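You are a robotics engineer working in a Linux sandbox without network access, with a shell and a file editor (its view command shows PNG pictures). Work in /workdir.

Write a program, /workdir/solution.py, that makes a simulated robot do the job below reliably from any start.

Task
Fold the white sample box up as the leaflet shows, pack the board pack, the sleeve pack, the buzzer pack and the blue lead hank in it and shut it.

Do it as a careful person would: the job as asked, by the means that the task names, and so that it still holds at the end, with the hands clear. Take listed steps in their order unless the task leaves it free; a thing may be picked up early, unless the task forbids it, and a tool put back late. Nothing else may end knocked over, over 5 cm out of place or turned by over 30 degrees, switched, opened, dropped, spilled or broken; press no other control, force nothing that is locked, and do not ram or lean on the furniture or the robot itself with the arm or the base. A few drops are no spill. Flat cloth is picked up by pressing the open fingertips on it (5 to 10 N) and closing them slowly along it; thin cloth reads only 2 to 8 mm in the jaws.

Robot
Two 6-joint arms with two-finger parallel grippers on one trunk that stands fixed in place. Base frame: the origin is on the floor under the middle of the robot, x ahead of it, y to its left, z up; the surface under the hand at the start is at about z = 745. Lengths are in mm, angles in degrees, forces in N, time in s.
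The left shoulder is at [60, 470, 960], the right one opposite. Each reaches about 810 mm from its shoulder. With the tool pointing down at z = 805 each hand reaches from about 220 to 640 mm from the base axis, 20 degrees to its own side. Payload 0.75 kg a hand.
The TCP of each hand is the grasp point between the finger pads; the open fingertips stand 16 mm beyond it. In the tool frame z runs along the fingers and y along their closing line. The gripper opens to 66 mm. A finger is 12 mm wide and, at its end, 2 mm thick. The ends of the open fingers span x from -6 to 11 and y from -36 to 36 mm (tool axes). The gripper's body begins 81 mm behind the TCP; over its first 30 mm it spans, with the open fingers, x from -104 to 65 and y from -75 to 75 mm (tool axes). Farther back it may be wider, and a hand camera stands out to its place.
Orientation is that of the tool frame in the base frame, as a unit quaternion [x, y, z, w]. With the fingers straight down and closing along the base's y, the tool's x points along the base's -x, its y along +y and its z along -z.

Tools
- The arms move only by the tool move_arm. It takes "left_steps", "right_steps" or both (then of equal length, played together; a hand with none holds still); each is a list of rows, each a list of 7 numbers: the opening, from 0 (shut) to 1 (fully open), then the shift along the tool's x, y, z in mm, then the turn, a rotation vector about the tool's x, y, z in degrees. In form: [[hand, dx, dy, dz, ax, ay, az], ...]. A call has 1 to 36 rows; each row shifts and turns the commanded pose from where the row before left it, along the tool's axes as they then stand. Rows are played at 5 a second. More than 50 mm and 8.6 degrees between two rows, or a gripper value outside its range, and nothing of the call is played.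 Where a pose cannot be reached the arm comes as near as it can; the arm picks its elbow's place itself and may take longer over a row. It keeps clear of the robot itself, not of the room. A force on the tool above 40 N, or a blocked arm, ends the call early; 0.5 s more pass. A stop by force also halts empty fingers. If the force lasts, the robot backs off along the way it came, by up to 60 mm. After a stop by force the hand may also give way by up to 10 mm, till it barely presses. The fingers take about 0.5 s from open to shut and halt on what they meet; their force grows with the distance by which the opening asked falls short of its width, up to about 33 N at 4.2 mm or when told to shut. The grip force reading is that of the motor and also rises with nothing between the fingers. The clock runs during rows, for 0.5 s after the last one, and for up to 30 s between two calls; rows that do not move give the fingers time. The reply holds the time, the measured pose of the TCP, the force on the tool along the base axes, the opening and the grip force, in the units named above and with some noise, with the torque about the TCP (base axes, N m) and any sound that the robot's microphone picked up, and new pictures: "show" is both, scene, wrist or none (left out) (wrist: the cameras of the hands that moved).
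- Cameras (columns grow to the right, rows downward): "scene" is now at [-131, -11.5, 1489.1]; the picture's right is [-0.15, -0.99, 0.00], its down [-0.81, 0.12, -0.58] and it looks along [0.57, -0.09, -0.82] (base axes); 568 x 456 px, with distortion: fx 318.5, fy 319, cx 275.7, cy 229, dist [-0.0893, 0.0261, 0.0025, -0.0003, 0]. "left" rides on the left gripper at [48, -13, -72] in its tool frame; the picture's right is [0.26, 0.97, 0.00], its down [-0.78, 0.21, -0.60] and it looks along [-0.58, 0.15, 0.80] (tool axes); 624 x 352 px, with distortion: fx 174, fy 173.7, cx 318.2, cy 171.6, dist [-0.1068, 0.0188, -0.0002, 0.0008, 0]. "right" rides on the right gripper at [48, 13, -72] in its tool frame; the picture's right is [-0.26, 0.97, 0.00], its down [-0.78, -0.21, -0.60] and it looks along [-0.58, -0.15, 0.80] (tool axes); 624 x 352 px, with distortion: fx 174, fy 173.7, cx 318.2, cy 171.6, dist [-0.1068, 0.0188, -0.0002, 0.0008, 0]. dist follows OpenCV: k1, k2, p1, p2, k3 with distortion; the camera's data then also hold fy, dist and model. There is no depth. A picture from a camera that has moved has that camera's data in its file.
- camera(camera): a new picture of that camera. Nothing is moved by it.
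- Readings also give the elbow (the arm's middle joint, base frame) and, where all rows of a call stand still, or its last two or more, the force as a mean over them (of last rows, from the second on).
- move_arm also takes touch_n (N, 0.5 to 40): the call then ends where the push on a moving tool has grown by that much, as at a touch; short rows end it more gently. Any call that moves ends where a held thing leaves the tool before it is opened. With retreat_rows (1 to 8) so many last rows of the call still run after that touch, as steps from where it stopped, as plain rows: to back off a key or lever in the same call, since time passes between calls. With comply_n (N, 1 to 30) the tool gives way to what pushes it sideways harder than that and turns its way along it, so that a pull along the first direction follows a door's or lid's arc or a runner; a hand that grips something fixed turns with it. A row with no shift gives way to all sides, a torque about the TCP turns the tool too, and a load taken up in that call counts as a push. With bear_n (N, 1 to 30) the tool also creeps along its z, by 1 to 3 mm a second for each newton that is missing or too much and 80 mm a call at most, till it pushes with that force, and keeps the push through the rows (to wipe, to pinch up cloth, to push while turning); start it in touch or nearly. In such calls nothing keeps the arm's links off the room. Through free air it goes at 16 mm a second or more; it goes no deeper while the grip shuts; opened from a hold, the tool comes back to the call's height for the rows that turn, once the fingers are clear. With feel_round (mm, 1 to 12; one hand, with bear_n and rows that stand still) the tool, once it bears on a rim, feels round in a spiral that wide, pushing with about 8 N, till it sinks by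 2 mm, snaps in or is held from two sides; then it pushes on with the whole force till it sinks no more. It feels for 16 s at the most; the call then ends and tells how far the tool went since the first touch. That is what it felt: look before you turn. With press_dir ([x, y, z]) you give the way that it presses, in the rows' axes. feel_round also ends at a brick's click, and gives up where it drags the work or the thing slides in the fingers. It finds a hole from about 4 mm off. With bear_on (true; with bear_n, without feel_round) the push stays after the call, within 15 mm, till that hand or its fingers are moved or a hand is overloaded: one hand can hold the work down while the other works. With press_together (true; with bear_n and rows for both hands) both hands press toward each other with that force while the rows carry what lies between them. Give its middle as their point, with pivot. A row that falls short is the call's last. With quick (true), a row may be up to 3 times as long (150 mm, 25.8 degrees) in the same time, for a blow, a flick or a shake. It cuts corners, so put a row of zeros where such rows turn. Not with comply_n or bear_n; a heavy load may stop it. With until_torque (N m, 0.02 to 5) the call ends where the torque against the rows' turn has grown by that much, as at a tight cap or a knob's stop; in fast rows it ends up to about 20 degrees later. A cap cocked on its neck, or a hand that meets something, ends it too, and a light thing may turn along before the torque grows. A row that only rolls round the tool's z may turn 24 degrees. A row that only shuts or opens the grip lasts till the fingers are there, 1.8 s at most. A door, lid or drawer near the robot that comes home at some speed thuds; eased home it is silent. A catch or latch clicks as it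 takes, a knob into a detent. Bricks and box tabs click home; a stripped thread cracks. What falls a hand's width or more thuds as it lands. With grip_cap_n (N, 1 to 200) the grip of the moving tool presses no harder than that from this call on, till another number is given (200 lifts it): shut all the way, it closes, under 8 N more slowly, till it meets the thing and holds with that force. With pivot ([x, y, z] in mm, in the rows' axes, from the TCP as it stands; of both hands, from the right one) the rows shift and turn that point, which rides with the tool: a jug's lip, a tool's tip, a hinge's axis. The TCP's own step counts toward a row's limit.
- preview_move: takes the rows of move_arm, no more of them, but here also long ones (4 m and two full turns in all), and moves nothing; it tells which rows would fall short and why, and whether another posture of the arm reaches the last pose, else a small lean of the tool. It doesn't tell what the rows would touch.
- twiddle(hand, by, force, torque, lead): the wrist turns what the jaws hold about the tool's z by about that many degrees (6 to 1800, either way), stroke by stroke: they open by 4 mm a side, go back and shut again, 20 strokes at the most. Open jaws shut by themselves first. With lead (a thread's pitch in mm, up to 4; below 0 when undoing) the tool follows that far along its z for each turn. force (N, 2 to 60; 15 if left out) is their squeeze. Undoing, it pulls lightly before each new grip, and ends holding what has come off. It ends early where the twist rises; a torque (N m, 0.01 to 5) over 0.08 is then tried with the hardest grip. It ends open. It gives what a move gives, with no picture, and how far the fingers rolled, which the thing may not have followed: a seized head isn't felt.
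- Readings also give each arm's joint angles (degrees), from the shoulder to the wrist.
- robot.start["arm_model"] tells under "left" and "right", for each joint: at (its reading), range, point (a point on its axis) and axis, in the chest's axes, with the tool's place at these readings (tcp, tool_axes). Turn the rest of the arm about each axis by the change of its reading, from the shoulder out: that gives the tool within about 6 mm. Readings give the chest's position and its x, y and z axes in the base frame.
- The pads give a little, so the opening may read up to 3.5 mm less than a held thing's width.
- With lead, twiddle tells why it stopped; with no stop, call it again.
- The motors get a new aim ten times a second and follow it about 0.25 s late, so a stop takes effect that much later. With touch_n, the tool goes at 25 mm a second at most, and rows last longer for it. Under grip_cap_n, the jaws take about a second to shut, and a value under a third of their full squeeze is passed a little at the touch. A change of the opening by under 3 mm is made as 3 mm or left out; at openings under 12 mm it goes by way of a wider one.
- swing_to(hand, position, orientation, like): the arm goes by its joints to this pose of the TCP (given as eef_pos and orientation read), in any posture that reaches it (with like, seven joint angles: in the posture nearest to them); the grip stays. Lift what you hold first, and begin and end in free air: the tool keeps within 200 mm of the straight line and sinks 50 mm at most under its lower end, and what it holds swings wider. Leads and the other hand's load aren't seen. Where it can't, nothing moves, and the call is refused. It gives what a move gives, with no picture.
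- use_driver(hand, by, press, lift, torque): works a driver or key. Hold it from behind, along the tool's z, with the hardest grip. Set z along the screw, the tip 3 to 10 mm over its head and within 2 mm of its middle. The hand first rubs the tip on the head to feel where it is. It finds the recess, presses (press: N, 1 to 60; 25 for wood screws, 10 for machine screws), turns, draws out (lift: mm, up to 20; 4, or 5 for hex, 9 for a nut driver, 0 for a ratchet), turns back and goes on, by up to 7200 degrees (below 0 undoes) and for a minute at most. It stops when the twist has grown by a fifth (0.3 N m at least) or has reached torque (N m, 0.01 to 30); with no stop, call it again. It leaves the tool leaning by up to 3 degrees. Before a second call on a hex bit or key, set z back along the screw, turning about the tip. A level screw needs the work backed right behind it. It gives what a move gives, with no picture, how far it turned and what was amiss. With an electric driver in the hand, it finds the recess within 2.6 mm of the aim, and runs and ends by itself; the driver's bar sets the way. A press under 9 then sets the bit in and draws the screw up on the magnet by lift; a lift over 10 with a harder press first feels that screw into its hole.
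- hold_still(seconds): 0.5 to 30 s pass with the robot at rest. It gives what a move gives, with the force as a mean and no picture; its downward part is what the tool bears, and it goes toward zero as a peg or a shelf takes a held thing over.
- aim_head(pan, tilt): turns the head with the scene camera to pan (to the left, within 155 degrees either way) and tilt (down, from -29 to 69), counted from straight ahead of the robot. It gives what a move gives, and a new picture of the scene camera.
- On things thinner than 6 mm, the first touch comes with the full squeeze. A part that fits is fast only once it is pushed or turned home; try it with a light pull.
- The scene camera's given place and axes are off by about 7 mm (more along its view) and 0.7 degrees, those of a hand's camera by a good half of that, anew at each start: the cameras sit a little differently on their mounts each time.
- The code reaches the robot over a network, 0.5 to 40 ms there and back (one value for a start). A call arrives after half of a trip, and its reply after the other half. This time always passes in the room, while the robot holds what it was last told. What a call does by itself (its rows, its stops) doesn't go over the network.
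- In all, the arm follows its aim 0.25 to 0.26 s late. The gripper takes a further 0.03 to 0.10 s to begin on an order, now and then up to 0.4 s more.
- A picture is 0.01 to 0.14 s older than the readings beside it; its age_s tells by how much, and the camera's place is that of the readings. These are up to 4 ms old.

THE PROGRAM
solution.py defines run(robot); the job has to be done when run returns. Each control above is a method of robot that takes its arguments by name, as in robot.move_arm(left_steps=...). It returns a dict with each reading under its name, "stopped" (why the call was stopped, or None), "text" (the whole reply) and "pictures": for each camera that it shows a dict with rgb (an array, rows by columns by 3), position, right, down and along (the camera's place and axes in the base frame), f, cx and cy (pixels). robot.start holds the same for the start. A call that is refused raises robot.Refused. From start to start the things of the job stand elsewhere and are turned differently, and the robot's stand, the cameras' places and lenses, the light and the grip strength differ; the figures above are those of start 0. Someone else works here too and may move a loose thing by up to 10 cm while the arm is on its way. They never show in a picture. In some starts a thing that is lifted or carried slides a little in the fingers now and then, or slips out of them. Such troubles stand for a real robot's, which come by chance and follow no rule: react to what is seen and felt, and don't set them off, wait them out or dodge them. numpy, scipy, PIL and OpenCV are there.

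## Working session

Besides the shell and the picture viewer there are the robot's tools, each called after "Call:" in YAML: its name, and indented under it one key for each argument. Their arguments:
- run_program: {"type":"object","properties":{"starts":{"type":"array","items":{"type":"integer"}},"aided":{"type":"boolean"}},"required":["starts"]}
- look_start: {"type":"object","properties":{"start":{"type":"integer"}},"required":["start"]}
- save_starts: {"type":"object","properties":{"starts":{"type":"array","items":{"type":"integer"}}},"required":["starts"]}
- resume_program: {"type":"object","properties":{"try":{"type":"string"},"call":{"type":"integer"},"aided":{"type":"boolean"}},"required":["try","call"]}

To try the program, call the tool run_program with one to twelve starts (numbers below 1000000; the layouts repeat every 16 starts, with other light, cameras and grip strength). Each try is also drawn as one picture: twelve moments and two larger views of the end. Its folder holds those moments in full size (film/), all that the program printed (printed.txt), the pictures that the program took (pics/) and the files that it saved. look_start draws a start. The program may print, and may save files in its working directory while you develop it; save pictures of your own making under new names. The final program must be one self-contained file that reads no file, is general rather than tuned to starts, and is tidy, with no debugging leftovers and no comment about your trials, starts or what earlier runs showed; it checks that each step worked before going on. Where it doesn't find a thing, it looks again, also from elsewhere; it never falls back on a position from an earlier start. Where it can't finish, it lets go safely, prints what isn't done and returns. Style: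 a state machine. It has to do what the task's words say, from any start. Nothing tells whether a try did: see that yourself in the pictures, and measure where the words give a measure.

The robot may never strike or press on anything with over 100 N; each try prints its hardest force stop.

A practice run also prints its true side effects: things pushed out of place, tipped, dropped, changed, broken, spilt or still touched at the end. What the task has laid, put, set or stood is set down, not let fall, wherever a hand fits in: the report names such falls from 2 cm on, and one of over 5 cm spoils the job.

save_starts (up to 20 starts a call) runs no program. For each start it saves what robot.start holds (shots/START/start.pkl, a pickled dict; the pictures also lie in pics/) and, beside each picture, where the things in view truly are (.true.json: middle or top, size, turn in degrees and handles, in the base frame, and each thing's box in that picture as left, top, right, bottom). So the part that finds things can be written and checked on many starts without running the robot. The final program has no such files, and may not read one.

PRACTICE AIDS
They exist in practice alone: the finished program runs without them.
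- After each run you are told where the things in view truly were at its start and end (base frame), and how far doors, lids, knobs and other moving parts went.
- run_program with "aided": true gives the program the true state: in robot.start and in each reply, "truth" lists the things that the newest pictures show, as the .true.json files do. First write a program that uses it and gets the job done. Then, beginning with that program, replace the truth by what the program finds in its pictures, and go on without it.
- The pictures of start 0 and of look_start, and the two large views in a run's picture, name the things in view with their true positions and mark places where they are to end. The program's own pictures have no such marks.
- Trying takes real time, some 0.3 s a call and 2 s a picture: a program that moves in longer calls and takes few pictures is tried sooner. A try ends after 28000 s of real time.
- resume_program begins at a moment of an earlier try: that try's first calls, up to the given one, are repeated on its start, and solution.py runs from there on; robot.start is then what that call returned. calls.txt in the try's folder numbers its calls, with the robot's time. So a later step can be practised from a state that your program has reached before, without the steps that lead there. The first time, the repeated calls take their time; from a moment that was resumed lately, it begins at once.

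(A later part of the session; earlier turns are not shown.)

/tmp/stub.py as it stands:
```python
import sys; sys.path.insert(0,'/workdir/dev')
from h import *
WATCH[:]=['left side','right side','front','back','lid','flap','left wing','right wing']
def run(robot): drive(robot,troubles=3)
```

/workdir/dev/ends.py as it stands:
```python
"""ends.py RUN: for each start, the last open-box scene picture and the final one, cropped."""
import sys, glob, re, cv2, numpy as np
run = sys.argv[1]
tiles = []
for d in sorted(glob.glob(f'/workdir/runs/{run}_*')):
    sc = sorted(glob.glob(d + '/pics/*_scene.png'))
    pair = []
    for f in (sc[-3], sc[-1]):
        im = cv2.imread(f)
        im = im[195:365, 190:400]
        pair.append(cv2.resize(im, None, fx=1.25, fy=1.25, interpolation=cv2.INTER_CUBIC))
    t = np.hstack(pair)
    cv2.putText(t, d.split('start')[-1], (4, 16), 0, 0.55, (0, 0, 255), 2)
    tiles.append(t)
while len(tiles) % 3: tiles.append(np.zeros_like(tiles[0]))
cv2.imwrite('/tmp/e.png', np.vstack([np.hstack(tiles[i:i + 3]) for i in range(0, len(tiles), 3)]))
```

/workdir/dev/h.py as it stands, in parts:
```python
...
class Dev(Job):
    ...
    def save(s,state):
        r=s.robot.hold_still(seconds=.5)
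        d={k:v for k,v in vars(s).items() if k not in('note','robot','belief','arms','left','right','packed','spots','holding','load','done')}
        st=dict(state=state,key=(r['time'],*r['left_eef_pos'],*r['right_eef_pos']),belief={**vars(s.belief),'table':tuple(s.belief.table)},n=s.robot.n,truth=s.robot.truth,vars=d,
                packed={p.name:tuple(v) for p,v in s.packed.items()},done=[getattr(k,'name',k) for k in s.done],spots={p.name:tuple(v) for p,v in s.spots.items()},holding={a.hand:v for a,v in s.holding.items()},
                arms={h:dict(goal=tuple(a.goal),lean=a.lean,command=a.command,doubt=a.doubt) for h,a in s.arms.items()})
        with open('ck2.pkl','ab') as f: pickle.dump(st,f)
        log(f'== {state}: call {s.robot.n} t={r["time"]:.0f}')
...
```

```bash
cd /workdir && ls && wc -l solution.py src/* && cmp solution.py dev/built_ctx14b.py && ls runs | tail -30
```

```text
__pycache__
build.py
dev
dry.py
mont.py
pics
runs
shots
show.py
solution.py
src
src_old
start0
v
  1829 solution.py
   117 src/a_base.py
   501 src/b_model.py
   226 src/c_motion.py
   255 src/d_bench.py
   682 src/e_job.py
     5 src/head.txt
    43 src/z_run.py
  3658 total
093_start420013
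093_start430014
093_start440015
093_start510000
093_start520003
093_start530005
093_start540009
094_start260005
094_start330012
094_start410012
094_start510000
095_start130813
095_start330012
095_start410012
095_start41201
095_start63604
095_start86006
096_start41201
097_start610012
097_start620001
097_start630002
097_start640004
097_start650006
097_start660007
097_start670008
097_start680010
097_start690011
097_start700013
097_start710014
097_start720015
```

```bash
cd /workdir && python3 dev/ends.py 097 && ls runs/097_start710014 runs/097_start710014/pics | head -80 && cat runs/097_start710014/printed.txt | head -60
```

```text
runs/097_start710014:
calls.txt
film
film.png
pics
printed.txt
solution.py

runs/097_start710014/pics:
000_left.json
000_left.png
000_right.json
000_right.png
000_scene.json
000_scene.png
002_scene.json
002_scene.png
003_scene.json
003_scene.png
005_left.json
005_left.png
008_left.json
008_left.png
011_left.json
011_left.png
013_left.json
013_left.png
016_left.json
016_left.png
020_right.json
020_right.png
023_right.json
023_right.png
026_right.json
026_right.png
028_right.json
028_right.png
031_right.json
031_right.png
034_scene.json
034_scene.png
035_scene.json
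035_scene.png
037_right.json
037_right.png
049_right.json
049_right.png
056_right.json
056_right.png
059_scene.json
059_scene.png
061_right.json
061_right.png
073_scene.json
073_scene.png
074_scene.json
074_scene.png
076_left.json
076_left.png
084_left.json
084_left.png
091_left.json
091_left.png
102_left.json
102_left.png
104_left.json
104_left.png
111_left.json
111_left.png
118_left.json
118_left.png
129_left.json
129_left.png
130_scene.json
130_scene.png
132_right.json
132_right.png
136_left.json
136_left.png
143_left.json
roll: the inner wall does not stay down
roll: the inner wall does not stay down
roll: the inner wall does not stay down
roll: the inner wall does not stay down
roll: the inner wall does not stay down
roll: the inner wall does not stay down
roll: the inner wall does not stay down
Not done: inner wall into its slots, back wall up, wings in, flap in, inner wall pressed home, packing, lid shut
```

View /tmp/e.png

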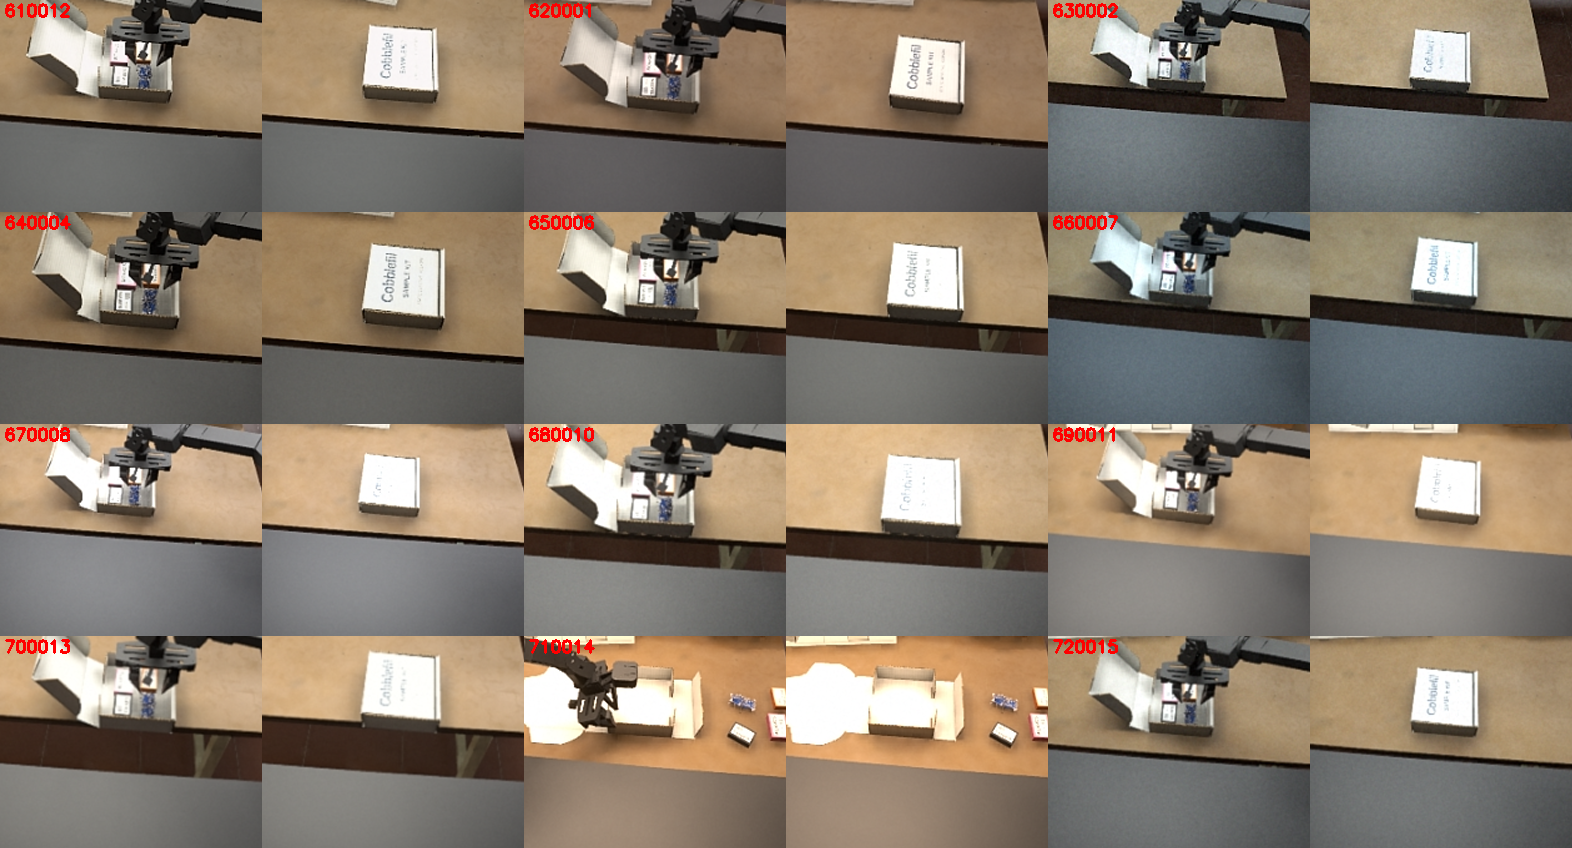

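```bash
cd /workdir && cat src/e_job.py
```

```text
# ---------------------------------------------------------------- the job

STATES = {
    'survey': 'finding the box', 'calibrate': 'finding the box', 'clear': 'making room',
    'sides': 'sides up', 'square': 'sides up', 'ears': 'ears in', 'front': 'front wall up',
    'roll': 'inner wall into its slots', 'lock': 'inner wall into its slots', 'back': 'back wall up',
    'wings': 'wings in', 'flap': 'flap in', 'seat': 'inner wall pressed home', 'fill': 'packing',
    'shut': 'lid shut', 'inspect': 'lid shut',
}
MOST_TRIES = 8
HALF = {-1: 'left', 1: 'right'}                     # the box's left half lies toward the robot
END = {-1: 'front', 1: 'back'}
WINGS = {'left wing', 'right wing'}
STROKES = [(11, 17, 4), (13, 18, 6), (9, 17, 3), (15, 19, 8)]      # squeeze, push down, push inward (N)
BERTHS = {BOARD: (32, 30), SLEEVE: (-37, 30), BUZZER: (37, -25), HANK: (-33, -25)}


def angles_of(crease, *angles):
    """Guesses at a crease, after the one that it is as believed."""
    return [{}] + [{crease: angle} for angle in angles]


LOCKED = {'front': 89.6, 'top': 79, 'inner': 101}
FRONTS = [{}, LOCKED] + [dict(zip(LOCKED, shape)) for shape in ((0, 0, 0), (35, 0, 0), (48, 42, 5), (48, 40, 55))]
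LIDS = [{}] + [{'back': back, 'lid': lid} for back, lid in ((0, 0), (20, 10), (37, 25), (60, 50), (80, 70), (89, 92))]
DOUBTS = {'front': FRONTS, 'roll': FRONTS, 'lock': FRONTS, 'back': LIDS, 'shut': LIDS, 'inspect': LIDS}


class Pinch:
    """The left hand astride the crease of side `s`, one fingertip on the floor and the other outside."""

    LENGTH = 51.5

    def __init__(self, bench, s):
        self.bench, self.arm, self.s = bench, bench.left, s
        self.lean = max((0.15, -0.15, 0.3, -0.3, 0.45, -0.45), key=lambda lean: min(40, self.free_roll(lean)))
        self.most = self.free_roll(self.lean)
        if self.most < 20:
            raise Trouble(f'the left arm does not reach the {HALF[s]} side')

    def free_roll(self, lean):
        """How far the hand can roll if it leans so along the crease."""
        self.lean = lean
        for roll in range(0, 56, 4):
            point, axes, _, _, tip = self.way(5, 0, roll, 3)
            if not self.arm.reaches(point, axes, tip) or self.arm.solve(point, axes, tip)[4] < rad(20):
                return roll - 4
        return 52

    def tip(self, gap):
        return V(6 * np.sign(self.lean), -self.s * gap / 2, 16)

    def way(self, inset, height, roll, gap, asked=None, down=0, inward=0):
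        """The hand rolled about its inner fingertip, which is `inset` from the crease."""
        axes = turn(-self.s * rad(roll) * EY) @ tool((0, -self.lean, -1), y=EX)
        point = self.s * (86.5 - inset), 10, CARD + height + 2 * np.sin(rad(max(0, roll)))
        return self.bench.box.way(point, axes, gap if asked is None else asked, (-self.s * inward, 0, -down),
                                  self.tip(gap))

    def follow(self, inset):
        """The box has gone with the inner fingertip."""
        belief = self.bench.belief
        shift = self.arm.where(self.tip(self.arm.opening)) - self.way(inset, 0, 0, 0).point
        belief.x[belief.at['place'][:2]] += shift[:2]

    def stroke(self, angle, squeeze, down, inward):
        """Pinch the side between its edge and the floor, and roll the hand to bend it up."""
        move, arm, way = self.bench.move, self.arm, self.way
        reach, rise = self.LENGTH * np.cos(angle), self.LENGTH * np.sin(angle)
        inset, asked = JAW - reach - 4, reach - 8
        move(arm, way(inset, 12, -2.6, JAW), Way(), free=True)
        move(arm, way(inset, 0, -2.6, JAW), way(inset, 0, -2.6, JAW, JAW, down),
             *[way(inset + 1, 0, -2.6, 62, asked, down, inward)] * 7, pace=4, grip_cap_n=squeeze)
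        inset = arm.opening - reach
        self.follow(inset)
        rolls = np.r_[-2, -1.2, 0, 2, np.linspace(5, self.most, 11)]
        across = np.minimum(self.LENGTH, inset * np.sin(rad(rolls)) + rise)
        gaps = inset * np.cos(rad(rolls)) + np.sqrt(self.LENGTH ** 2 - across ** 2)
        move(arm, *[way(inset + min(3, k / 4), 0, roll, gap, asked, down - max(0, k - 8) * 0.7, inward)
                    for k, (roll, gap) in enumerate(zip(rolls, gaps))], pace=8, swing=6.5)
        wide = min(JAW, arm.opening + 4)
        move(arm, way(inset, 1, self.most, wide), way(inset, 5, self.most, wide), way(6, 8, self.most - 7, JAW),
             way(6, 14, 10, JAW), pace=8, swing=6.5)

    def fold_over(self):
        """Shut the jaws on the side, which stands it up, and twist it inward and back."""
        move, arm, way = self.bench.move, self.arm, self.way
        move(arm, way(10, 12, -2, JAW), Way(), free=True)
        move(arm, way(10, 0, -2, JAW), way(10, 0, -2, JAW, JAW, 7), pace=4)
        move(arm, *[way(2 + 8 * gap / JAW, 0, 0, gap, gap - 3, 7) for gap in np.linspace(60, 3, 10)], *dwell(3),
             pace=8, grip_cap_n=25)
        if not 0.8 < arm.opening < 5:
            raise Trouble(f'the left hand missed the {HALF[self.s]} side')
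        self.follow(2)
        move(arm, way(2, 0, min(47, self.most), 3, 0, 7))
        self.bench.wait(4)
        move(arm, way(2, 0, 0, 3, 0, 4), way(2, 3, 0, 3, 0), grip_cap_n=200)


def leaning(angle):
    """Tool axes with the jaws closing across the front wall, and the fingers leant toward the lid."""
    return tool((0, np.sin(rad(angle)), -np.cos(rad(angle))), x=-EX)


class Job(Bench):
    """The job's states. Each gives the name of the next one, or raises Trouble and is begun anew."""

    def __init__(self, robot):
        super().__init__(robot)
        self.done, self.tries = set(), Counter()

    @property
    def work_x(self):
        return np.clip(self.table.near + 75, 378, 410)

    @property
    def lid_slope(self):
        """The lid's angle to the floor: 0 on the flat blank, 180 when shut."""
        return self.belief.angle('back') + self.belief.angle('lid')

    def survey(self):
        self.park(self.left, self.right)
        self.belief.suppose(self.belief.at['place'], (420, 150, 0), (30, 30, 0.2))
        self.belief.table = find_table(self.belief, self.overview(turns=180))
        return 'calibrate'

    def calibrate(self):
        self.belief.forget()
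        self.overview(moved=0, turns=180)
        x, y = self.belief['place'][:2]
        x = np.clip(x, 340, self.table.foot - 200)
        for arm, target in ((self.left, V(x, np.clip(y, 100, 240), TABLE)),
                            (self.right, V(x, np.clip(y - 130, -40, 60), TABLE))):
            self.calibrate_arm(arm, target)
            self.park(arm)
        self.locate('scene', moved=0)
        self.belief.freeze()
        return 'clear'

    def clear(self):
        """Move the packs off the part of the table where the box is folded."""
        for _ in range(8):
            self.spots.clear()
            self.find_packs(self.overview(), PACKS)
            for pack in self.loose:
                if pack not in self.spots:
                    self.seek(pack)
            strays = [pack for pack, spot in self.spots.items() if spot.point[1] > -160]
            if not strays:
                return 'sides'
            for pack in sorted(strays, key=lambda pack: norm(self.spots[pack].point - shoulder('right'))):
                self.pick(pack)
                self.put_aside(28)
            self.park(self.right)
        raise Trouble('the packs stay in the way')

    # ------------------------------------------------------------ the two sides

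    def raise_side(self, s):
        """Bend a side up stroke by stroke, then grip it by its faces and fold it over. The grip stays.

        After trouble the strokes begin more gently, since in some postures their push comes near the force limit.
        """
        side, height = HALF[s] + ' side', 70
        self.tries[side] += 1
        for stroke in range(10):
            pinch, aimed = Pinch(self, s), self.box.origin
            self.travel(self.left, pinch.way(10, 55, 0, JAW), height=height)
            self.locate('left', 'scene', guesses=angles_of(side, 0, 15, 30, 50, 75))
            self.belief.bend(side, self.belief.angle(side))
            if norm(self.box.origin - aimed) > 20:
                continue
            if self.belief.angle(side) > 31:
                pinch.fold_over()
                return pinch
            squeeze, down, inward = STROKES[stroke // 2 % len(STROKES)]
            ease = np.clip(2.5 * (self.tries[side] - 1) - stroke // 2, 0, 6)
            pinch.stroke(rad(max(0, self.belief.angle(side))), squeeze, down - ease, inward)
            height = 0
        raise Trouble(f'the {side} does not come up')

    def side_room(self, s):
        """How much room the hand has at a side, before the robot's stand or the leaflet."""
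        x = self.box.point(s * 138, 10, 0)[0]
        return self.table.foot - 77 - x if s > 0 else x - max(247, self.table.near - 50)

    def x_for_side(self, s):
        """How far ahead the blank should lie for the hand to have room at a side."""
        near, _, foot, _ = self.table
        return max(near + 85, 392) if s < 0 else max(near + 75, min(385, foot - 215))

    def sides(self):
        self.locate('scene')
        flat = sorted((s for s in HALF if HALF[s] + ' side' not in self.done), key=self.side_room, reverse=True)
        for s in flat:
            pinch = self.raise_side(s)
            self.carry(self.left, self.work_x if s == flat[-1] else self.x_for_side(-s), 200)
            self.move(self.left, pinch.way(24, 3, 0, 52), *dwell(3), pinch.way(24, 75, 0, 52), pace=15)
            side = HALF[s] + ' side'
            self.belief.bend(side, 75)
            self.locate('left', 'scene', guesses=angles_of(side, 55, 30))
            if self.belief.angle(side) < 50:
                raise Trouble(f'the {side} does not stay up')
            self.belief.bend(side, self.belief.angle(side), 3)
            self.done.add(side)
        return 'square'

    # ------------------------------------------------------------ holding the box

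    def hold_side(self):
        """The left hand grips the side that faces the robot."""
        if self.holding.get(self.left) != 'side':
            self.approach(self.left, self.box.way((-88, 52, 74), tool((0, -.5, -1), x=EY), 44), self.headroom)
            self.move(self.left, self.box.way((-88, 28, 26)), pace=10)
            self.grip(self.left, 0.8, 5, 'the left side', grip_cap_n=200)
            self.move(self.left, self.box.way((-86.5, 28, 26)))
            self.holding[self.left] = 'side'

    def at_front(self, pitch=0.0, height=20, opening=None):
        return self.panel('floor', pitch).way((0, -75.7, height), tool((.2, 0, -1), x=-EX), opening)

    def hold_front(self):
        """The left hand lets go, and the right hand grips the finished front wall."""
        self.release(self.left)
        if self.holding.get(self.right) != 'front':
            self.approach(self.right, self.at_front(height=80, opening=40))
            self.move(self.right, self.at_front(), pace=12)
            self.grip(self.right, 6, 12, 'the front wall', grip_cap_n=200)
            self.holding[self.right] = 'front'

    def pin(self):
        """The right hand presses the blank's front end on the table."""
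        if self.holding.get(self.right) != 'end':
            self.bring(self.left, self.work_x, 200)
            self.approach(self.right, self.box.way((0, -195, 70), tool((.25, .8, -1), y=(1, -.2, 0)), 60))
            self.move(self.right, self.box.way((0, -180, 14)), Way(), free=True)
            self.move(self.right, self.box.way((0, -180, 5)), Way(push=-10 * EZ), pace=4)
            self.holding[self.right] = 'end'

    def release(self, arm):
        """Let go of the box and draw the hand back along its fingers."""
        if self.holding.pop(arm, None):
            self.move(arm, *dwell(4, opening=max(30, arm.opening), push=0), arm.withdrawn(55), pace=14)

    def bring(self, arm, x, y):
        """Find the box, and slide it to a place unless it is about there."""
        self.locate('scene', 'left', 'right')
        if norm(self.box.origin[:2] - (x, y)) > 22 or abs(self.belief['place'][2]) > rad(7):
            (self.hold_side if arm is self.left else self.hold_front)()
            self.carry(arm, x, y)
            self.locate('scene', arm.hand)
        self.release(arm)

    @contextlib.contextmanager
    def tipped(self, pitch):
        """While the right hand tips the box forward, which raises the lid's end to the left hand."""
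        ways = [self.at_front(angle) for angle in np.linspace(0, pitch, 7)]
        self.move(self.right, *ways)
        try:
            yield
        finally:
            self.release(self.left)
            if norm(self.right.pose(self.right.goal.q)[0] - ways[0].point) > 2:
                self.move(self.right, *ways[::-1])

    # ------------------------------------------------------------ squaring the sides, and the ears

    def push_over(self, s):
        """Lay a side over inward with one fingertip and keep it there, so that it springs back to upright."""
        arm, tip, hardest = self.left, V(0, s * JAW / 2, 16), 14 if s > 0 else 11

        def way(angle, force=0.0, toward=None):
            a, b, lean = rad(angle), rad(toward or angle), rad(13.8) * np.clip((angle - 70) / 50, 0, 1)
            point = s * (86.5 + 36 * np.cos(a) + 1.5 * np.sin(a)), 10, 1.5 + 36 * np.sin(a) - 1.5 * np.cos(a)
            return self.box.way(point, tool((s * np.sin(lean), -.1, -np.cos(lean)), y=EX), JAW,
                                force * V(-s * np.sin(b), 0, np.cos(b)), tip)

        above = self.box.way((s * 112, 10, 75), tool((0, -.1, -1), y=EX), JAW, 0, tip)
        self.approach(arm, above, 75)
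        self.move(arm, self.box.way((s * 122, 10, 55), tip=tip), self.box.way((s * 122, 10, 30), tip=tip), pace=12)
        self.move(arm, way(70), *[way(angle, angle / 35) for angle in range(80, 131, 10)], way(140, 5),
                  way(153, hardest - 4, 160), *[way(153, hardest, 165)] * 3, pace=6)
        self.wait(22)
        self.move(arm, *[way(angle) for angle in range(150, 79, -10)], above, pace=10)

    def square(self):
        self.pin()
        for s in (1, -1):
            side, ears = HALF[s] + ' side', [f'{HALF[s]} {end} ear' for end in END.values()]
            for _ in range(3):
                if self.belief.angle(side) < 86:
                    self.push_over(s)
                    self.belief.bend(side, 90, 5)
                    for ear in ears:
                        self.belief.bend(ear, -28, 12)
                    self.locate('left', 'scene', moved=10)
            if self.belief.angle(side) < 84:
                raise Trouble(f'the {side} does not stay upright')
        return 'ears'

    def fold_ear(self, s, e):
        """Grip an ear by its faces, twist it well past square about its upright crease, and feel that it stays."""
        arm, ear = self.left, f'{HALF[s]} {END[e]} ear'

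        def way(angle, height=28, opening=None):
            out = V(-s * np.sin(rad(angle)), e * np.cos(rad(angle)), 0)
< truncated lines 308-403 >
...np.sin(rad(a)))) for r, a in sweep], pace=10)
            self.move(arm, way(15, 31, 40, 0), way(35, 36, 30, 0), way(60, 36, 20, 20), way(75, 36, 12, 40),
                      way(90, 36, 8, 50), pace=8)
        else:
            self.move(arm, astride((-180, 90), (-201, 45)), astride((-119, 73), (-140, 28)),
                      astride((-89, 73), (-110, 28), 1), astride((-61, 83), (-82, 38), 4), pace=10)
            self.move(arm, astride((-48, 74), (-82, 38), 4, 1), astride((-40, 56), (-82, 38), 4, 3), pace=8)
        # A stiff inner crease is bent over the ears' edges, by letting the front wall lean out a little.
        out = 2.5 if unbent else 0
        self.move(arm, astride((-41, 47), (-88, 44), 1 - out, 4), astride((-43, 37), (-90, 37), -out, 4.5),
                  astride((-46, 26), (-89, 29), -1 - out, 4.5), pace=6)
        # The inner wall's edge drags on the floor, and jams unless it is pushed low down.
        self.move(arm, astride((-52, 17), (-86, 22), -1, 2), astride((-60, 12), (-83, 16)),
                  box.way((0, -75.8, 15), leaning(0), 0, 0), pace=6)
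        self.slide_home(0)
        return 'lock'

    def slide_home(self, x):
        """Pinch both walls together, then slide down them with a light grip, which draws the tabs into their slots."""
        arm, box = self.right, self.box
        self.move(arm, *dwell(5, opening=0), grip_cap_n=200)
        for squeeze, height in ((10, 20), (14, 14), (18, 8)):
            if 6 < arm.opening < 12 and self.heard.count('click') < 2:
                self.move(arm, *dwell(3), grip_cap_n=squeeze)
                self.move(arm, box.way((x, -75.8, height), push=-squeeze * EZ), *dwell(8), pace=3)
        self.move(arm, Way(push=0), *dwell(4, opening=25), box.way((x, -75.8, 95)), grip_cap_n=200)
        if self.see_front(LOCKED) < 80:
            raise Trouble('the inner wall does not stay down')

    def lock(self):
        """Unless both tabs have clicked, slide the inner wall home over each."""
        for x in (-40, 40):
            if self.heard.count('click') < 2:
                self.hold_side()
                self.approach(self.right, self.box.way((x, -75.8, 80), leaning(0), 36), guesses=FRONTS)
                if self.belief.angle('front') < 80:
                    return 'roll'
                self.move(self.right, self.box.way((x, -75.8, 26)), pace=12)
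                self.slide_home(x)
        if self.heard.count('click') < 2 and self.tries['lock'] < 3:
            raise Trouble('the tabs have not clicked home')
        for name, angle in LOCKED.items():
            self.belief.bend(name, angle)
        return 'back'

    # ------------------------------------------------------------ the back wall, the wings and the flap

    def at_flap(self, off=0.0, pitch=0.0, opening=None, push=0.0, **angles):
        return self.panel('flap', pitch, angles).way((0, 296 + off, 0), tool(-EY, x=-EX), opening, -push * EY)

    def back(self):
        """The left hand takes the lid by its flap and raises it with the back wall."""
        left, right, back, lid = self.left, self.right, self.belief.angle('back') - 2, self.belief.angle('lid') - 1
        if back > 30:
            return 'wings'
        self.hold_front()
        self.carry(right, 389, 25)
        pitch = np.clip(27 - back - lid, 0, 30)
        self.travel(left, self.at_flap(55, pitch, JAW, back=back, lid=lid), max(140, self.headroom))
        with self.tipped(pitch):
            self.move(left, self.at_flap(0, pitch, back=back, lid=lid))
            self.holding[left] = 'flap'
            self.grip(left, 0.8, 5, 'the flap', 6)
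            stages = [(pitch * max(0, 1 - 2 * k), back + (88 - back) * k, lid + (8 - lid) * min(1, 3 * k))
                      for k in np.linspace(0, 1, 22)]
            raising = [self.at_flap(0, pitch, back=back, lid=lid) for pitch, back, lid in stages]
            levelling = [self.at_front(pitch) for pitch, _, _ in stages]
            self.play({left: left.line(raising, 30, 7), right: right.line(levelling, 30, 7)})
            self.wait(15)
            self.move(left, self.at_flap(back=88, lid=16), pace=8)
            self.move(left, *[self.at_flap(push=10 * np.sin(np.pi * k), back=88 - 50 * k, lid=16 + 44 * k)
                              for k in np.linspace(0, 1, 12)])
            self.wait(4)
            self.move(left, *[self.at_flap(back=38, lid=60 - 35 * k) for k in np.linspace(0, 1, 8)], pace=30)
        self.belief.bend('back', 37)
        self.belief.bend('lid', 25)
        self.locate('scene', 'left', guesses=LIDS[:3])
        if self.belief.angle('back') < 30:
            raise Trouble('the back wall does not stay up')
        return 'wings'

    def fold_wing(self, s):
        """Grip a wing from the lid's end and twist it so far that it rests a little past square."""
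        arm, wing = self.left, HALF[s] + ' wing'
        fingers = V(-s * np.sin(rad(30)), -np.cos(rad(30)), 0)

        def way(angle, off=0.0, opening=None):
            frame = self.panel(wing, pitch, {wing: angle})
            return frame.way(V(s * 118, 245, 0) - off * fingers, tool(fingers, x=-s * EX), opening)

        self.carry(self.right, *((365, 30, 18) if s > 0 else (389, 30, -5)))
        self.locate('scene', 'right', guesses=angles_of(wing, 45, 88))
        start, pitch = self.belief.angle(wing), np.clip(74 - self.lid_slope, 0, 30)
        self.travel(arm, way(start, 50, JAW), 240)
        with self.tipped(pitch):
            self.move(arm, way(start))
            self.holding[arm] = wing
            self.grip(arm, 0.8, 5, 'the ' + wing, 6)
            self.move(arm, *[way(angle) for angle in np.linspace(start, 164, 23)], swing=8)
            self.wait(15)
            self.move(arm, *[way(angle) for angle in np.linspace(164, 94, 10)], swing=8)
        self.belief.bend(wing, 92)
        self.locate('scene', 'left', guesses=angles_of(wing, 30, 0))
        if self.belief.angle(wing) < 84:
            raise Trouble(f'the {wing} does not stay in')
        self.belief.bend(wing, 92, 1.5)
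        self.done.add(wing)

    def bend_flap(self, far, rest, lowered):
        """Bend the flap so far that it springs back to `rest`, while the back wall is lowered by an angle."""
        arm, back, start = self.left, self.belief.angle('back'), self.belief.angle('flap')
        self.travel(arm, self.at_flap(52, opening=JAW), 250)
        self.move(arm, self.at_flap(2))
        self.holding[arm] = 'flap'
        self.grip(arm, 0.8, 5, 'the flap', 6)
        for relaxed, stages in ((start, np.linspace(0, 1, 16)), (rest + 2, np.linspace(1, 0, 9))):
            self.move(arm, *[self.at_flap(2, back=back - lowered * k, flap=relaxed + (far - relaxed) * k)
                             for k in stages], swing=8)
        self.release(arm)
        self.belief.bend('flap', rest)
        self.locate('scene', 'left', guesses=angles_of('flap', start))
        if abs(self.belief.angle('flap') - rest) > 18:
            raise Trouble('the flap does not stay where it was bent')

    def see_flap(self):
        """Take the box to where the left hand reaches the flap, and tell how far that is bent."""
        self.hold_front()
        self.carry(self.right, 389, 30, -5)
        self.locate('scene', 'right', guesses=angles_of('flap', 0, 25, 53, 72))
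        return self.belief.angle('flap')

    def wings(self):
        """Fold the wings in. A flap that is in already would be in the fingers' way, and is bent out again."""
        if self.tries['flap'] and self.see_flap() > 20:
            self.bend_flap(-50, 0, 0)
        self.hold_front()
        for s in (1, -1):
            if HALF[s] + ' wing' not in self.done:
                self.fold_wing(s)
        return 'flap'

    def flap(self):
        if self.see_flap() < 40:
            self.bend_flap(110, 53, self.belief.angle('back') - 16)
        return 'seat'

    def seat(self):
        """Press the inner wall fully home by its upper edge, with the two fingertips staggered across it."""
        arm = self.right
        self.bring(arm, self.work_x, -10)
        self.park(self.left, height=self.headroom)
        self.approach(arm, self.box.way((0, -25, 80), DOWN, 44))
        above = self.box.way((0, -70, 66), rz(rad(60)) @ DOWN, 14)
        self.move(arm, above, Way(), swing=8, free=True)
        for force in V(22, 25) - 2 * self.tries['seat']:
            self.move(arm, self.box.way((0, -70, 54)), *[Way(push=-k * force * EZ) for k in (0.4, 0.7, 1, 1)], pace=4)
            self.wait(4)
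            sunk = arm.lag()[2]
            self.move(arm, Way(push=-force / 2 * EZ), Way(push=0), above)
            if sunk > 6:
                raise Trouble('the fingertips slid off the front wall')
        self.move(arm, self.box.way((0, -70, 90)))
        self.belief.bend('top', 89)
        self.belief.bend('inner', 90)
        return 'fill'

    # ------------------------------------------------------------ packing and shutting

    def berth(self, pack):
        """The place on the box's floor that is nearest to a pack's own and clear of the packs already there."""
        places = grid((-39, -27), (40, 32), 1)[..., :2].reshape(-1, 2)
        room = np.full(len(places), 8.0)
        for other, spot in self.packed.items():
            size = span(other, spot.yaw) + span(pack, 0)
            room = np.minimum(room, (np.abs(places - spot.point[:2]) - size / 2 - (0, 4)).max(1))
        return self.box.point(*places[np.argmax(room - 0.2 * norm(places - BERTHS[pack], axis=1))], CARD)

    def in_box_frame(self, spot):
        return Spot(self.box.local(spot.point), spot.yaw - self.belief['place'][2])

    def stow(self, pack):
        """Set a pack down in its berth, and look that it lies there clear of where the wings come down."""
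        self.pick(pack)
        self.done.add(pack)
        for _ in range(3):
            berth, yaw = self.berth(pack), self.belief['place'][2]
            self.hover(berth, yaw, 63)
            self.locate('scene', 'right')
            if norm(self.berth(pack) - berth) < 12:
                break
        else:
            raise Trouble('the box keeps moving')
        self.set_down(berth, yaw, 71)
        spot = self.find_inside(pack)
        if not spot:
            raise Trouble(f'the {pack.name} is not seen in the box')
        spot = self.in_box_frame(spot)
        if abs(spot.point[0]) + span(pack, spot.yaw)[0] / 2 > 77:
            raise Trouble(f'the {pack.name} lies too near a side')
        self.packed[pack] = spot

    def fallen_in(self, pack):
        """Where a pack that was lost on its way lies in the box, or None."""
        for x in (50, -20):
            point = self.box.point(x, -5, 100)
            self.travel(self.right, Way(point, self.right.eased(point, DOWN), JAW), 100)
            spot = self.find_inside(pack)
            if spot:
                return spot
        return None

    def fill(self):
        """Stow the packs. One that has fallen into the box is taken up again, unless that keeps failing."""
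        self.bring(self.right, self.work_x, -10)
        self.park(self.left, height=self.headroom)
        for pack in self.loose:
            spot = pack in self.done and self.fallen_in(pack)
            if spot and self.tries['fill'] > 3:
                self.packed[pack] = self.in_box_frame(spot)
                continue
            if spot:
                self.spots[pack] = spot
            self.stow(pack)
        return 'shut'

    def behind_lid(self, back, lid, on_lid=0.0, on_wall=0.0, off=0.0):
        """The left hand's way with one fingertip behind the back wall and the other behind the lid."""
        box, angles = self.box, {'back': back, 'lid': lid}
        wall, top = self.panel('back', angles=angles), self.panel('lid', angles=angles)
        low = box.local(wall.point(0, 111, -CARD / 2))
        high = min((box.local(top.point(0, y, -CARD / 2)) for y in np.arange(170, 200, 0.5)),
                   key=lambda point: abs(norm(point - low) - JAW))
        axes = leaning(max(28, deg(np.arctan2(low[1] - high[1], high[2] - low[2]))) - 90)
        return box.way(high + axes[:, 1] * JAW / 2 - off * axes[:, 2], axes, JAW,
                       on_lid * top.axes[:, 2] @ box.axes - on_wall * EY)

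    def shut(self):
        """The left hand brings the lid over, the right hand tucks the flap in and presses the lid down."""
        left, right, astride, behind = self.left, self.right, self.astride, self.behind_lid
        if WINGS - self.done:
            return 'wings'
        self.bring(right, self.work_x, -10)
        self.approach(right, self.box.way((0, -110, 75), leaning(45), 0), 75)
        self.move(right, self.box.way((0, -90, 38)), self.box.way((0, -82, 38)), pace=10)
        self.locate('scene', 'right', moved=3)
        box, back, lid = self.box, self.belief.angle('back'), self.belief.angle('lid')
        start = behind(back, lid, off=70)
        self.travel(left, start._replace(point=start.point + 60 * box.axes[:, 1]), 240)
        self.move(left, start, behind(back, lid, off=5), free=True)
        closing = [behind(back + (90 - back) * k, lid + (35 - lid) * k, 2 * k) for k in np.linspace(0, 1, 12)]
        closing += [behind(90, 35 + 31 * k, 3, 1.5 * (1 - k)) for k in np.linspace(0, 1, 10)]
        self.move(left, *closing[:-3], Way())
        if left.lag()[2] < -2:
            self.done -= WINGS
            raise Trouble('a wing has caught on a side')
        self.move(left, *closing[-3:])
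        for name, angle in (('back', 90), ('lid', 66)):
            self.belief.bend(name, angle)
        self.move(right, box.way((0, -130, 42)), box.way((0, -135, 140), leaning(20)), astride((-38, 145), (-104, 145)),
                  astride((-38, 106), (-103, 95), 0, 1), pace=15)
        self.move(left, box.way((0, 85, 80), leaning(-45), JAW, 0), box.way((0, 100, 75), opening=0), Way(),
                  box.way((0, 90, 46)), box.way((0, 77, 46)), pace=8)
        self.move(right, astride((-35, 106), (-92, 95), 0, .5), astride((-33, 106), (-82, 92), 0, .5),
                  astride((-30, 106), (-74, 88), .5, .5), astride((-28, 106), (-66, 84), 1, .5),
                  astride((-28, 106), (-62, 81), 1.5, .5), pace=4)
        self.move(right, astride((-31, 96), (-63, 71), 1.5, 1), astride((-34, 84), (-66, 59), 1.5, 1), pace=4)
        self.move(right, astride((-36, 76), (-76, 60), 0, 1.5), astride((-40, 70), (-86, 64), 0, 2),
                  astride((-42, 54), (-88, 60), 0, 3), pace=4)
        self.wait(25)
        self.move(left, box.way((0, 140, 70)), pace=10)
        self.move(right, Way(push=0), box.way((0, -100, 120)), pace=10)
        for name, angle in (('back', 89), ('lid', 92), ('flap', 88)):
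            self.belief.bend(name, angle)
        return 'inspect'

    def inspect(self):
        self.park(self.left, self.right)
        self.wait(10)
        self.overview(guesses=LIDS)
        return 'finished' if self.lid_slope > 174 else 'shut'
```

```bash
cd /workdir && sed -n 305,406p src/e_job.py
```

```text
        def way(angle, height=28, opening=None):
            out = V(-s * np.sin(rad(angle)), e * np.cos(rad(angle)), 0)
            point = V(86.5 * s, 75.8 * e, height) + out * (37.5 + 5.5 * flip)
            return self.box.way(point, tool(-EZ, x=flip * out), opening)

        def felt(angle, height, opening):
            self.move(arm, way(angle, 62, opening), Way(), way(angle, height), *dwell(5, opening=0), pace=12, swing=8,
                      grip_cap_n=200)
            if 0.8 < arm.opening < 5:
                return True
            self.move(arm, *dwell(3, opening=opening), way(angle, 75))
            return False

        for flip in (-1, 1):
            if arm.follows([way(angle) for angle in range(-15, 156, 10)]):
                break
        else:
            raise Trouble(f'the left arm does not reach the {ear}')
        self.approach(arm, way(-10, 75, 56), 75)
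        start = next((angle for angle in (-10, 65) if felt(angle, 28, 56)), None)
        if start is None:
            raise Trouble(f'the left hand missed the {ear}')
        self.move(arm, *[way(angle) for angle in np.linspace(start, 147, 21)], swing=8)
        self.wait(12)
        self.belief.bend(ear, 87.5, 1.5)
        self.belief.bend(HALF[s] + ' side', 89.5, 1.5)
        self.move(arm, *[way(angle) for angle in np.linspace(147, 88, 9)], *dwell(3, opening=24), swing=8)
        if not felt(88, 40, 24):
            raise Trouble(f'the {ear} does not stay in')
        self.move(arm, *dwell(3, opening=20), way(88, 75))
        self.done.add(ear)

    def ears(self):
        self.pin()
        for e in (1, -1):
            for s in (1, -1):
                if f'{HALF[s]} {END[e]} ear' not in self.done:
                    self.fold_ear(s, e)
        self.release(self.right)
        return 'front'

    # ------------------------------------------------------------ the front wall

    def see_front(self, expected):
        """How far up the front wall is."""
        self.locate('right', 'scene', guesses=[expected] + FRONTS[1:])
        return self.belief.angle('front')

    def front(self):
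        """The left hand lifts the blank so that the right fingers get under its front end and push the wall up."""
        left, right = self.left, self.right
        if self.belief.angle('front') > 20:
            return 'roll'
        self.hold_side()
        self.carry(left, self.work_x, 130)
        self.approach(right, self.box.way((-10, -215, 60), leaning(40), 0))
        box, (p, R) = self.box, left.pose(left.goal.q)
        self.move(right, box.way((-10, -202, 14)), Way(), free=True)
        self.move(left, Way(p + 30 * EZ, turn(box.axes[:, 0] * rad(-5)) @ R), pace=8)
        self.move(right, box.way((-10, -182, 10)), pace=8)
        self.play({right: right.line([box.way((-10, -170, 18)), box.way((-5, -150, 30))], pace=4),
                   left: left.line([Way(p, R)], pace=4)})
        if left.lag()[2] < -9:
            raise Trouble('the box has slid in the left hand')
        self.move(right, box.way((0, -125, 36)), box.way((10, -105, 40)), box.way((10, -83, 40), push=3 * EY),
                  box.way((10, -200, 40), push=0), box.way((10, -215, 95)), pace=8)
        if self.see_front({'front': 35}) < 20:
            raise Trouble('the front wall does not come up')
        return 'roll'

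    def astride(self, upper, lower, forward=0.0, down=0.0):
        """The right hand's way with its two fingertips at these (y, z) in the box's middle plane."""
        upper, lower = V(0, *upper), V(0, *lower)
        gap = upper - lower
        return self.box.way((upper + lower) / 2, leaning(deg(np.arctan2(gap[2], gap[1]))), min(JAW, norm(gap)),
                            (0, forward, -down))

    def roll(self):
        """One finger keeps the front wall up while the other turns the inner wall over and down."""
        arm, astride, front = self.right, self.astride, self.belief.angle('front')
        if not 20 <= front < 80:
            return 'front' if front < 20 else 'lock'
        self.hold_side()
        self.carry(self.left, self.work_x, 25)
        self.approach(arm, self.box.way((0, -205, 95), leaning(40), 0), 95)
        box, self.heard = self.box, ''

        def way(angle, radius, lean, opening):
            a = rad(angle)
            normal = V(0, np.cos(a), -np.sin(a))
            point = V(0, -76 + radius * np.sin(a), 52 + radius * np.cos(a)) - 4.5 * normal
            return box.way(point, leaning(lean), opening, 4 * normal, V(0, opening / 2, 16))

        unbent = self.belief.angle('top') + self.belief.angle('inner') < 15
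        if unbent:
            # The fingertips keep to the inner wall's face, since they would catch in a crease.
            sweep = [(130, front - 11)] + [(80, angle) for angle in np.linspace(front - 11, 86, 6)]
            self.move(arm, *[box.way((0, -79 - r * np.cos(rad(a)), r * np.sin(rad(a)))) for r, a in sweep], pace=10)
            self.move(arm, way(15, 31, 40, 0), way(35, 36, 30, 0), way(60, 36, 20, 20), way(75, 36, 12, 40),
                      way(90, 36, 8, 50), pace=8)
        else:
```

```bash
cd /workdir && ls runs/097_start710014/pics | grep png | tr '\n' ' '; echo; sed -n 175,300p runs/097_start710014/calls.txt | cut -c1-170
```

```text
000_left.png 000_right.png 000_scene.png 002_scene.png 003_scene.png 005_left.png 008_left.png 011_left.png 013_left.png 016_left.png 020_right.png 023_right.png 026_right.png 028_right.png 031_right.png 034_scene.png 035_scene.png 037_right.png 049_right.png 056_right.png 059_scene.png 061_right.png 073_scene.png 074_scene.png 076_left.png 084_left.png 091_left.png 102_left.png 104_left.png 111_left.png 118_left.png 129_left.png 130_scene.png 132_right.png 136_left.png 143_left.png 145_left.png 151_left.png 153_left.png 162_left.png 172_left.png 181_left.png 191_left.png 198_right.png 204_right.png 207_right.png 215_right.png 222_scene.png 224_left.png 225_scene.png 231_right.png 238_right.png 246_scene.png 248_left.png 249_scene.png 255_right.png 256_scene.png 262_right.png 265_right.png 273_right.png 280_scene.png 282_left.png 283_scene.png 289_right.png 296_right.png 304_scene.png 306_left.png 307_scene.png 313_right.png 320_right.png 321_scene.png 328_scene.png 330_left.png 331_scene.png 337_right.png 344_right.png 345_scene.png 352_scene.png 354_left.png 355_scene.png 361_right.png 368_right.png 369_scene.png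 376_scene.png 
175 474.4 s move_arm
176 476.1 s move_arm
177 477.7 s move_arm
178 479.2 s move_arm
179 481.9 s move_arm
180 481.9 s camera
181 484.2 s move_arm
182 486.5 s move_arm
183 488.1 s move_arm
184 491.6 s move_arm
185 493.2 s move_arm
186 497.3 s move_arm
187 498.3 s aim_head
188 503.2 s move_arm
189 503.2 s camera
190 503.6 s camera
191 505.5 s move_arm
192 507.2 s move_arm
193 507.9 s move_arm
194 508.7 s move_arm
195 511.4 s move_arm
196 511.5 s camera
197 515.7 s move_arm
198 518.1 s move_arm
199 520.4 s move_arm
200 522.0 s move_arm
201 523.5 s move_arm
202 526.0 s move_arm
203 526.1 s camera
204 528.2 s move_arm
205 531.0 s move_arm
206 532.6 s move_arm
207 536.1 s move_arm
208 537.7 s move_arm
209 541.9 s move_arm
210 542.9 s aim_head
211 547.6 s move_arm
212 547.6 s camera
213 547.9 s camera
214 549.8 s move_arm
215 551.5 s move_arm
216 552.3 s move_arm
217 554.6 s move_arm
218 558.0 s move_arm
219 558.0 s camera
220 558.4 s camera
221 559.8 s move_arm
222 561.2 s move_arm
223 562.3 s move_arm
224 564.8 s move_arm
225 572.0 s move_arm
226 572.0 s camera
227 575.0 s move_arm
228 576.4 s move_arm
229 576.4 s camera
230 581.3 s move_arm
231 583.8 s move_arm
232 585.5 s move_arm
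233 587.1 s move_arm
234 588.6 s move_arm
235 591.2 s move_arm
236 591.2 s camera
237 593.4 s move_arm
238 595.8 s move_arm
239 597.4 s move_arm
240 601.0 s move_arm
241 602.5 s move_arm
242 606.6 s move_arm
243 607.7 s aim_head
244 612.5 s move_arm
245 612.6 s camera
246 612.9 s camera
247 614.9 s move_arm
248 616.6 s move_arm
249 617.4 s move_arm
250 618.1 s move_arm
251 620.9 s move_arm
252 620.9 s camera
253 625.2 s move_arm
254 627.5 s move_arm
255 629.7 s move_arm
256 631.2 s move_arm
257 632.8 s move_arm
258 635.3 s move_arm
259 635.3 s camera
260 637.5 s move_arm
261 639.1 s move_arm
262 640.6 s move_arm
263 644.1 s move_arm
264 645.7 s move_arm
265 649.8 s move_arm
266 650.8 s aim_head
267 655.7 s move_arm
268 655.8 s camera
269 656.2 s camera
270 658.1 s move_arm
271 659.8 s move_arm
272 660.6 s move_arm
273 661.5 s move_arm
274 664.2 s move_arm
275 664.3 s camera
276 668.5 s move_arm
277 670.9 s move_arm
278 673.5 s move_arm
279 675.1 s move_arm
280 676.6 s move_arm
281 679.2 s move_arm
282 679.2 s camera
283 680.7 s camera
284 683.0 s move_arm
285 684.5 s move_arm
286 686.0 s move_arm
287 689.6 s move_arm
288 691.1 s move_arm
289 695.5 s move_arm
290 696.5 s aim_head
291 701.4 s move_arm
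292 701.4 s camera
293 701.8 s camera
294 703.7 s move_arm
295 705.4 s move_arm
296 706.1 s move_arm
297 706.9 s move_arm
298 709.6 s move_arm
299 709.6 s camera
300 714.0 s move_arm
```

```bash
cd /workdir && python3 - <<'E'
from PIL import Image, ImageDraw
d='runs/097_start710014/pics/'
names=['191_left','198_right','204_right','207_right','215_right','222_scene','225_scene','231_right','238_right']
W,H=624,400
im=Image.new('RGB',(W*3,H*3))
for i,n in enumerate(names):
    a=Image.open(d+n+'.png').convert('RGB')
    a.thumbnail((W,H))
    ImageDraw.Draw(a).text((5,5),n,fill=(255,0,0))
    im.paste(a,((i%3)*W,(i//3)*H))
im.save('/tmp/m.png')
E
cat dev/stub.py; cat dev/stub_borrow.py; cat src/z_run.py
```

```text
import sys; sys.path.insert(0,'/workdir/dev')
from h import *
WATCH[:]=['left side','right side','front','top','back','lid','flap','left wing','right wing']
def run(robot): drive(robot,troubles=3)
import sys; sys.path.insert(0,'/workdir/dev')
from h import *
WATCH[:]=['left side','right side','back','lid','flap','left wing','right wing']
class B(Dev):
    def restore(s):
        st=[x for x in records('/workdir/runs/081_start9000/ck2.pkl') if x['state']=='shut'][0]
        tr=s.robot.truth; s.load_(st); s.robot.truth=tr; s.robot.n=297
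        for a in s.arms.values(): a.halt(settled=True); a.goal=a.goal._replace(opening=a.opening)
        return 'shut'
def run(robot): drive(robot,troubles=3,cls=B)

    # ------------------------------------------------------------ going from state to state

    def let_go(self):
        """Set down what is carried, open the hands, draw them back along the fingers and park them."""
        if self.load and abs(self.right.opening - self.load[0].width) < 10:
            with contextlib.suppress(Trouble):
                self.put_aside(66)
        self.load = None
        self.holding.clear()
        for arm in (self.right, self.left):
            with contextlib.suppress(Trouble):
                self.move(arm, *dwell(4, opening=min(JAW, arm.opening + 20), push=0), grip_cap_n=200)
        for arm in sorted((self.right, self.left), key=lambda arm: -arm.where()[2]):
            with contextlib.suppress(Trouble):
                self.move(arm, arm.withdrawn(50), pace=12, free=True)
            with contextlib.suppress(Trouble):
                self.park(arm, height=self.headroom)

    def step(self, state):
        """Carry out a state and give the next one. After trouble, let go and see how the box is now."""
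        self.tries[state] += 1
        try:
            return getattr(self, state)()
        except Trouble as trouble:
            self.note(state, trouble)
        self.let_go()
        with contextlib.suppress(Trouble):
            self.overview(moved=12, guesses=DOUBTS.get(state, [{}]))
        return state

    @staticmethod
    def note(state, trouble):
        print(f'{state}: {trouble}')


def run(robot):
    job, state = Job(robot), 'survey'
    while state != 'finished' and job.tries[state] < MOST_TRIES:
        state = job.step(state)
    if state != 'finished':
        job.let_go()
        print('Not done:', ', '.join(dict.fromkeys(list(STATES.values())[list(STATES).index(state):])))
```

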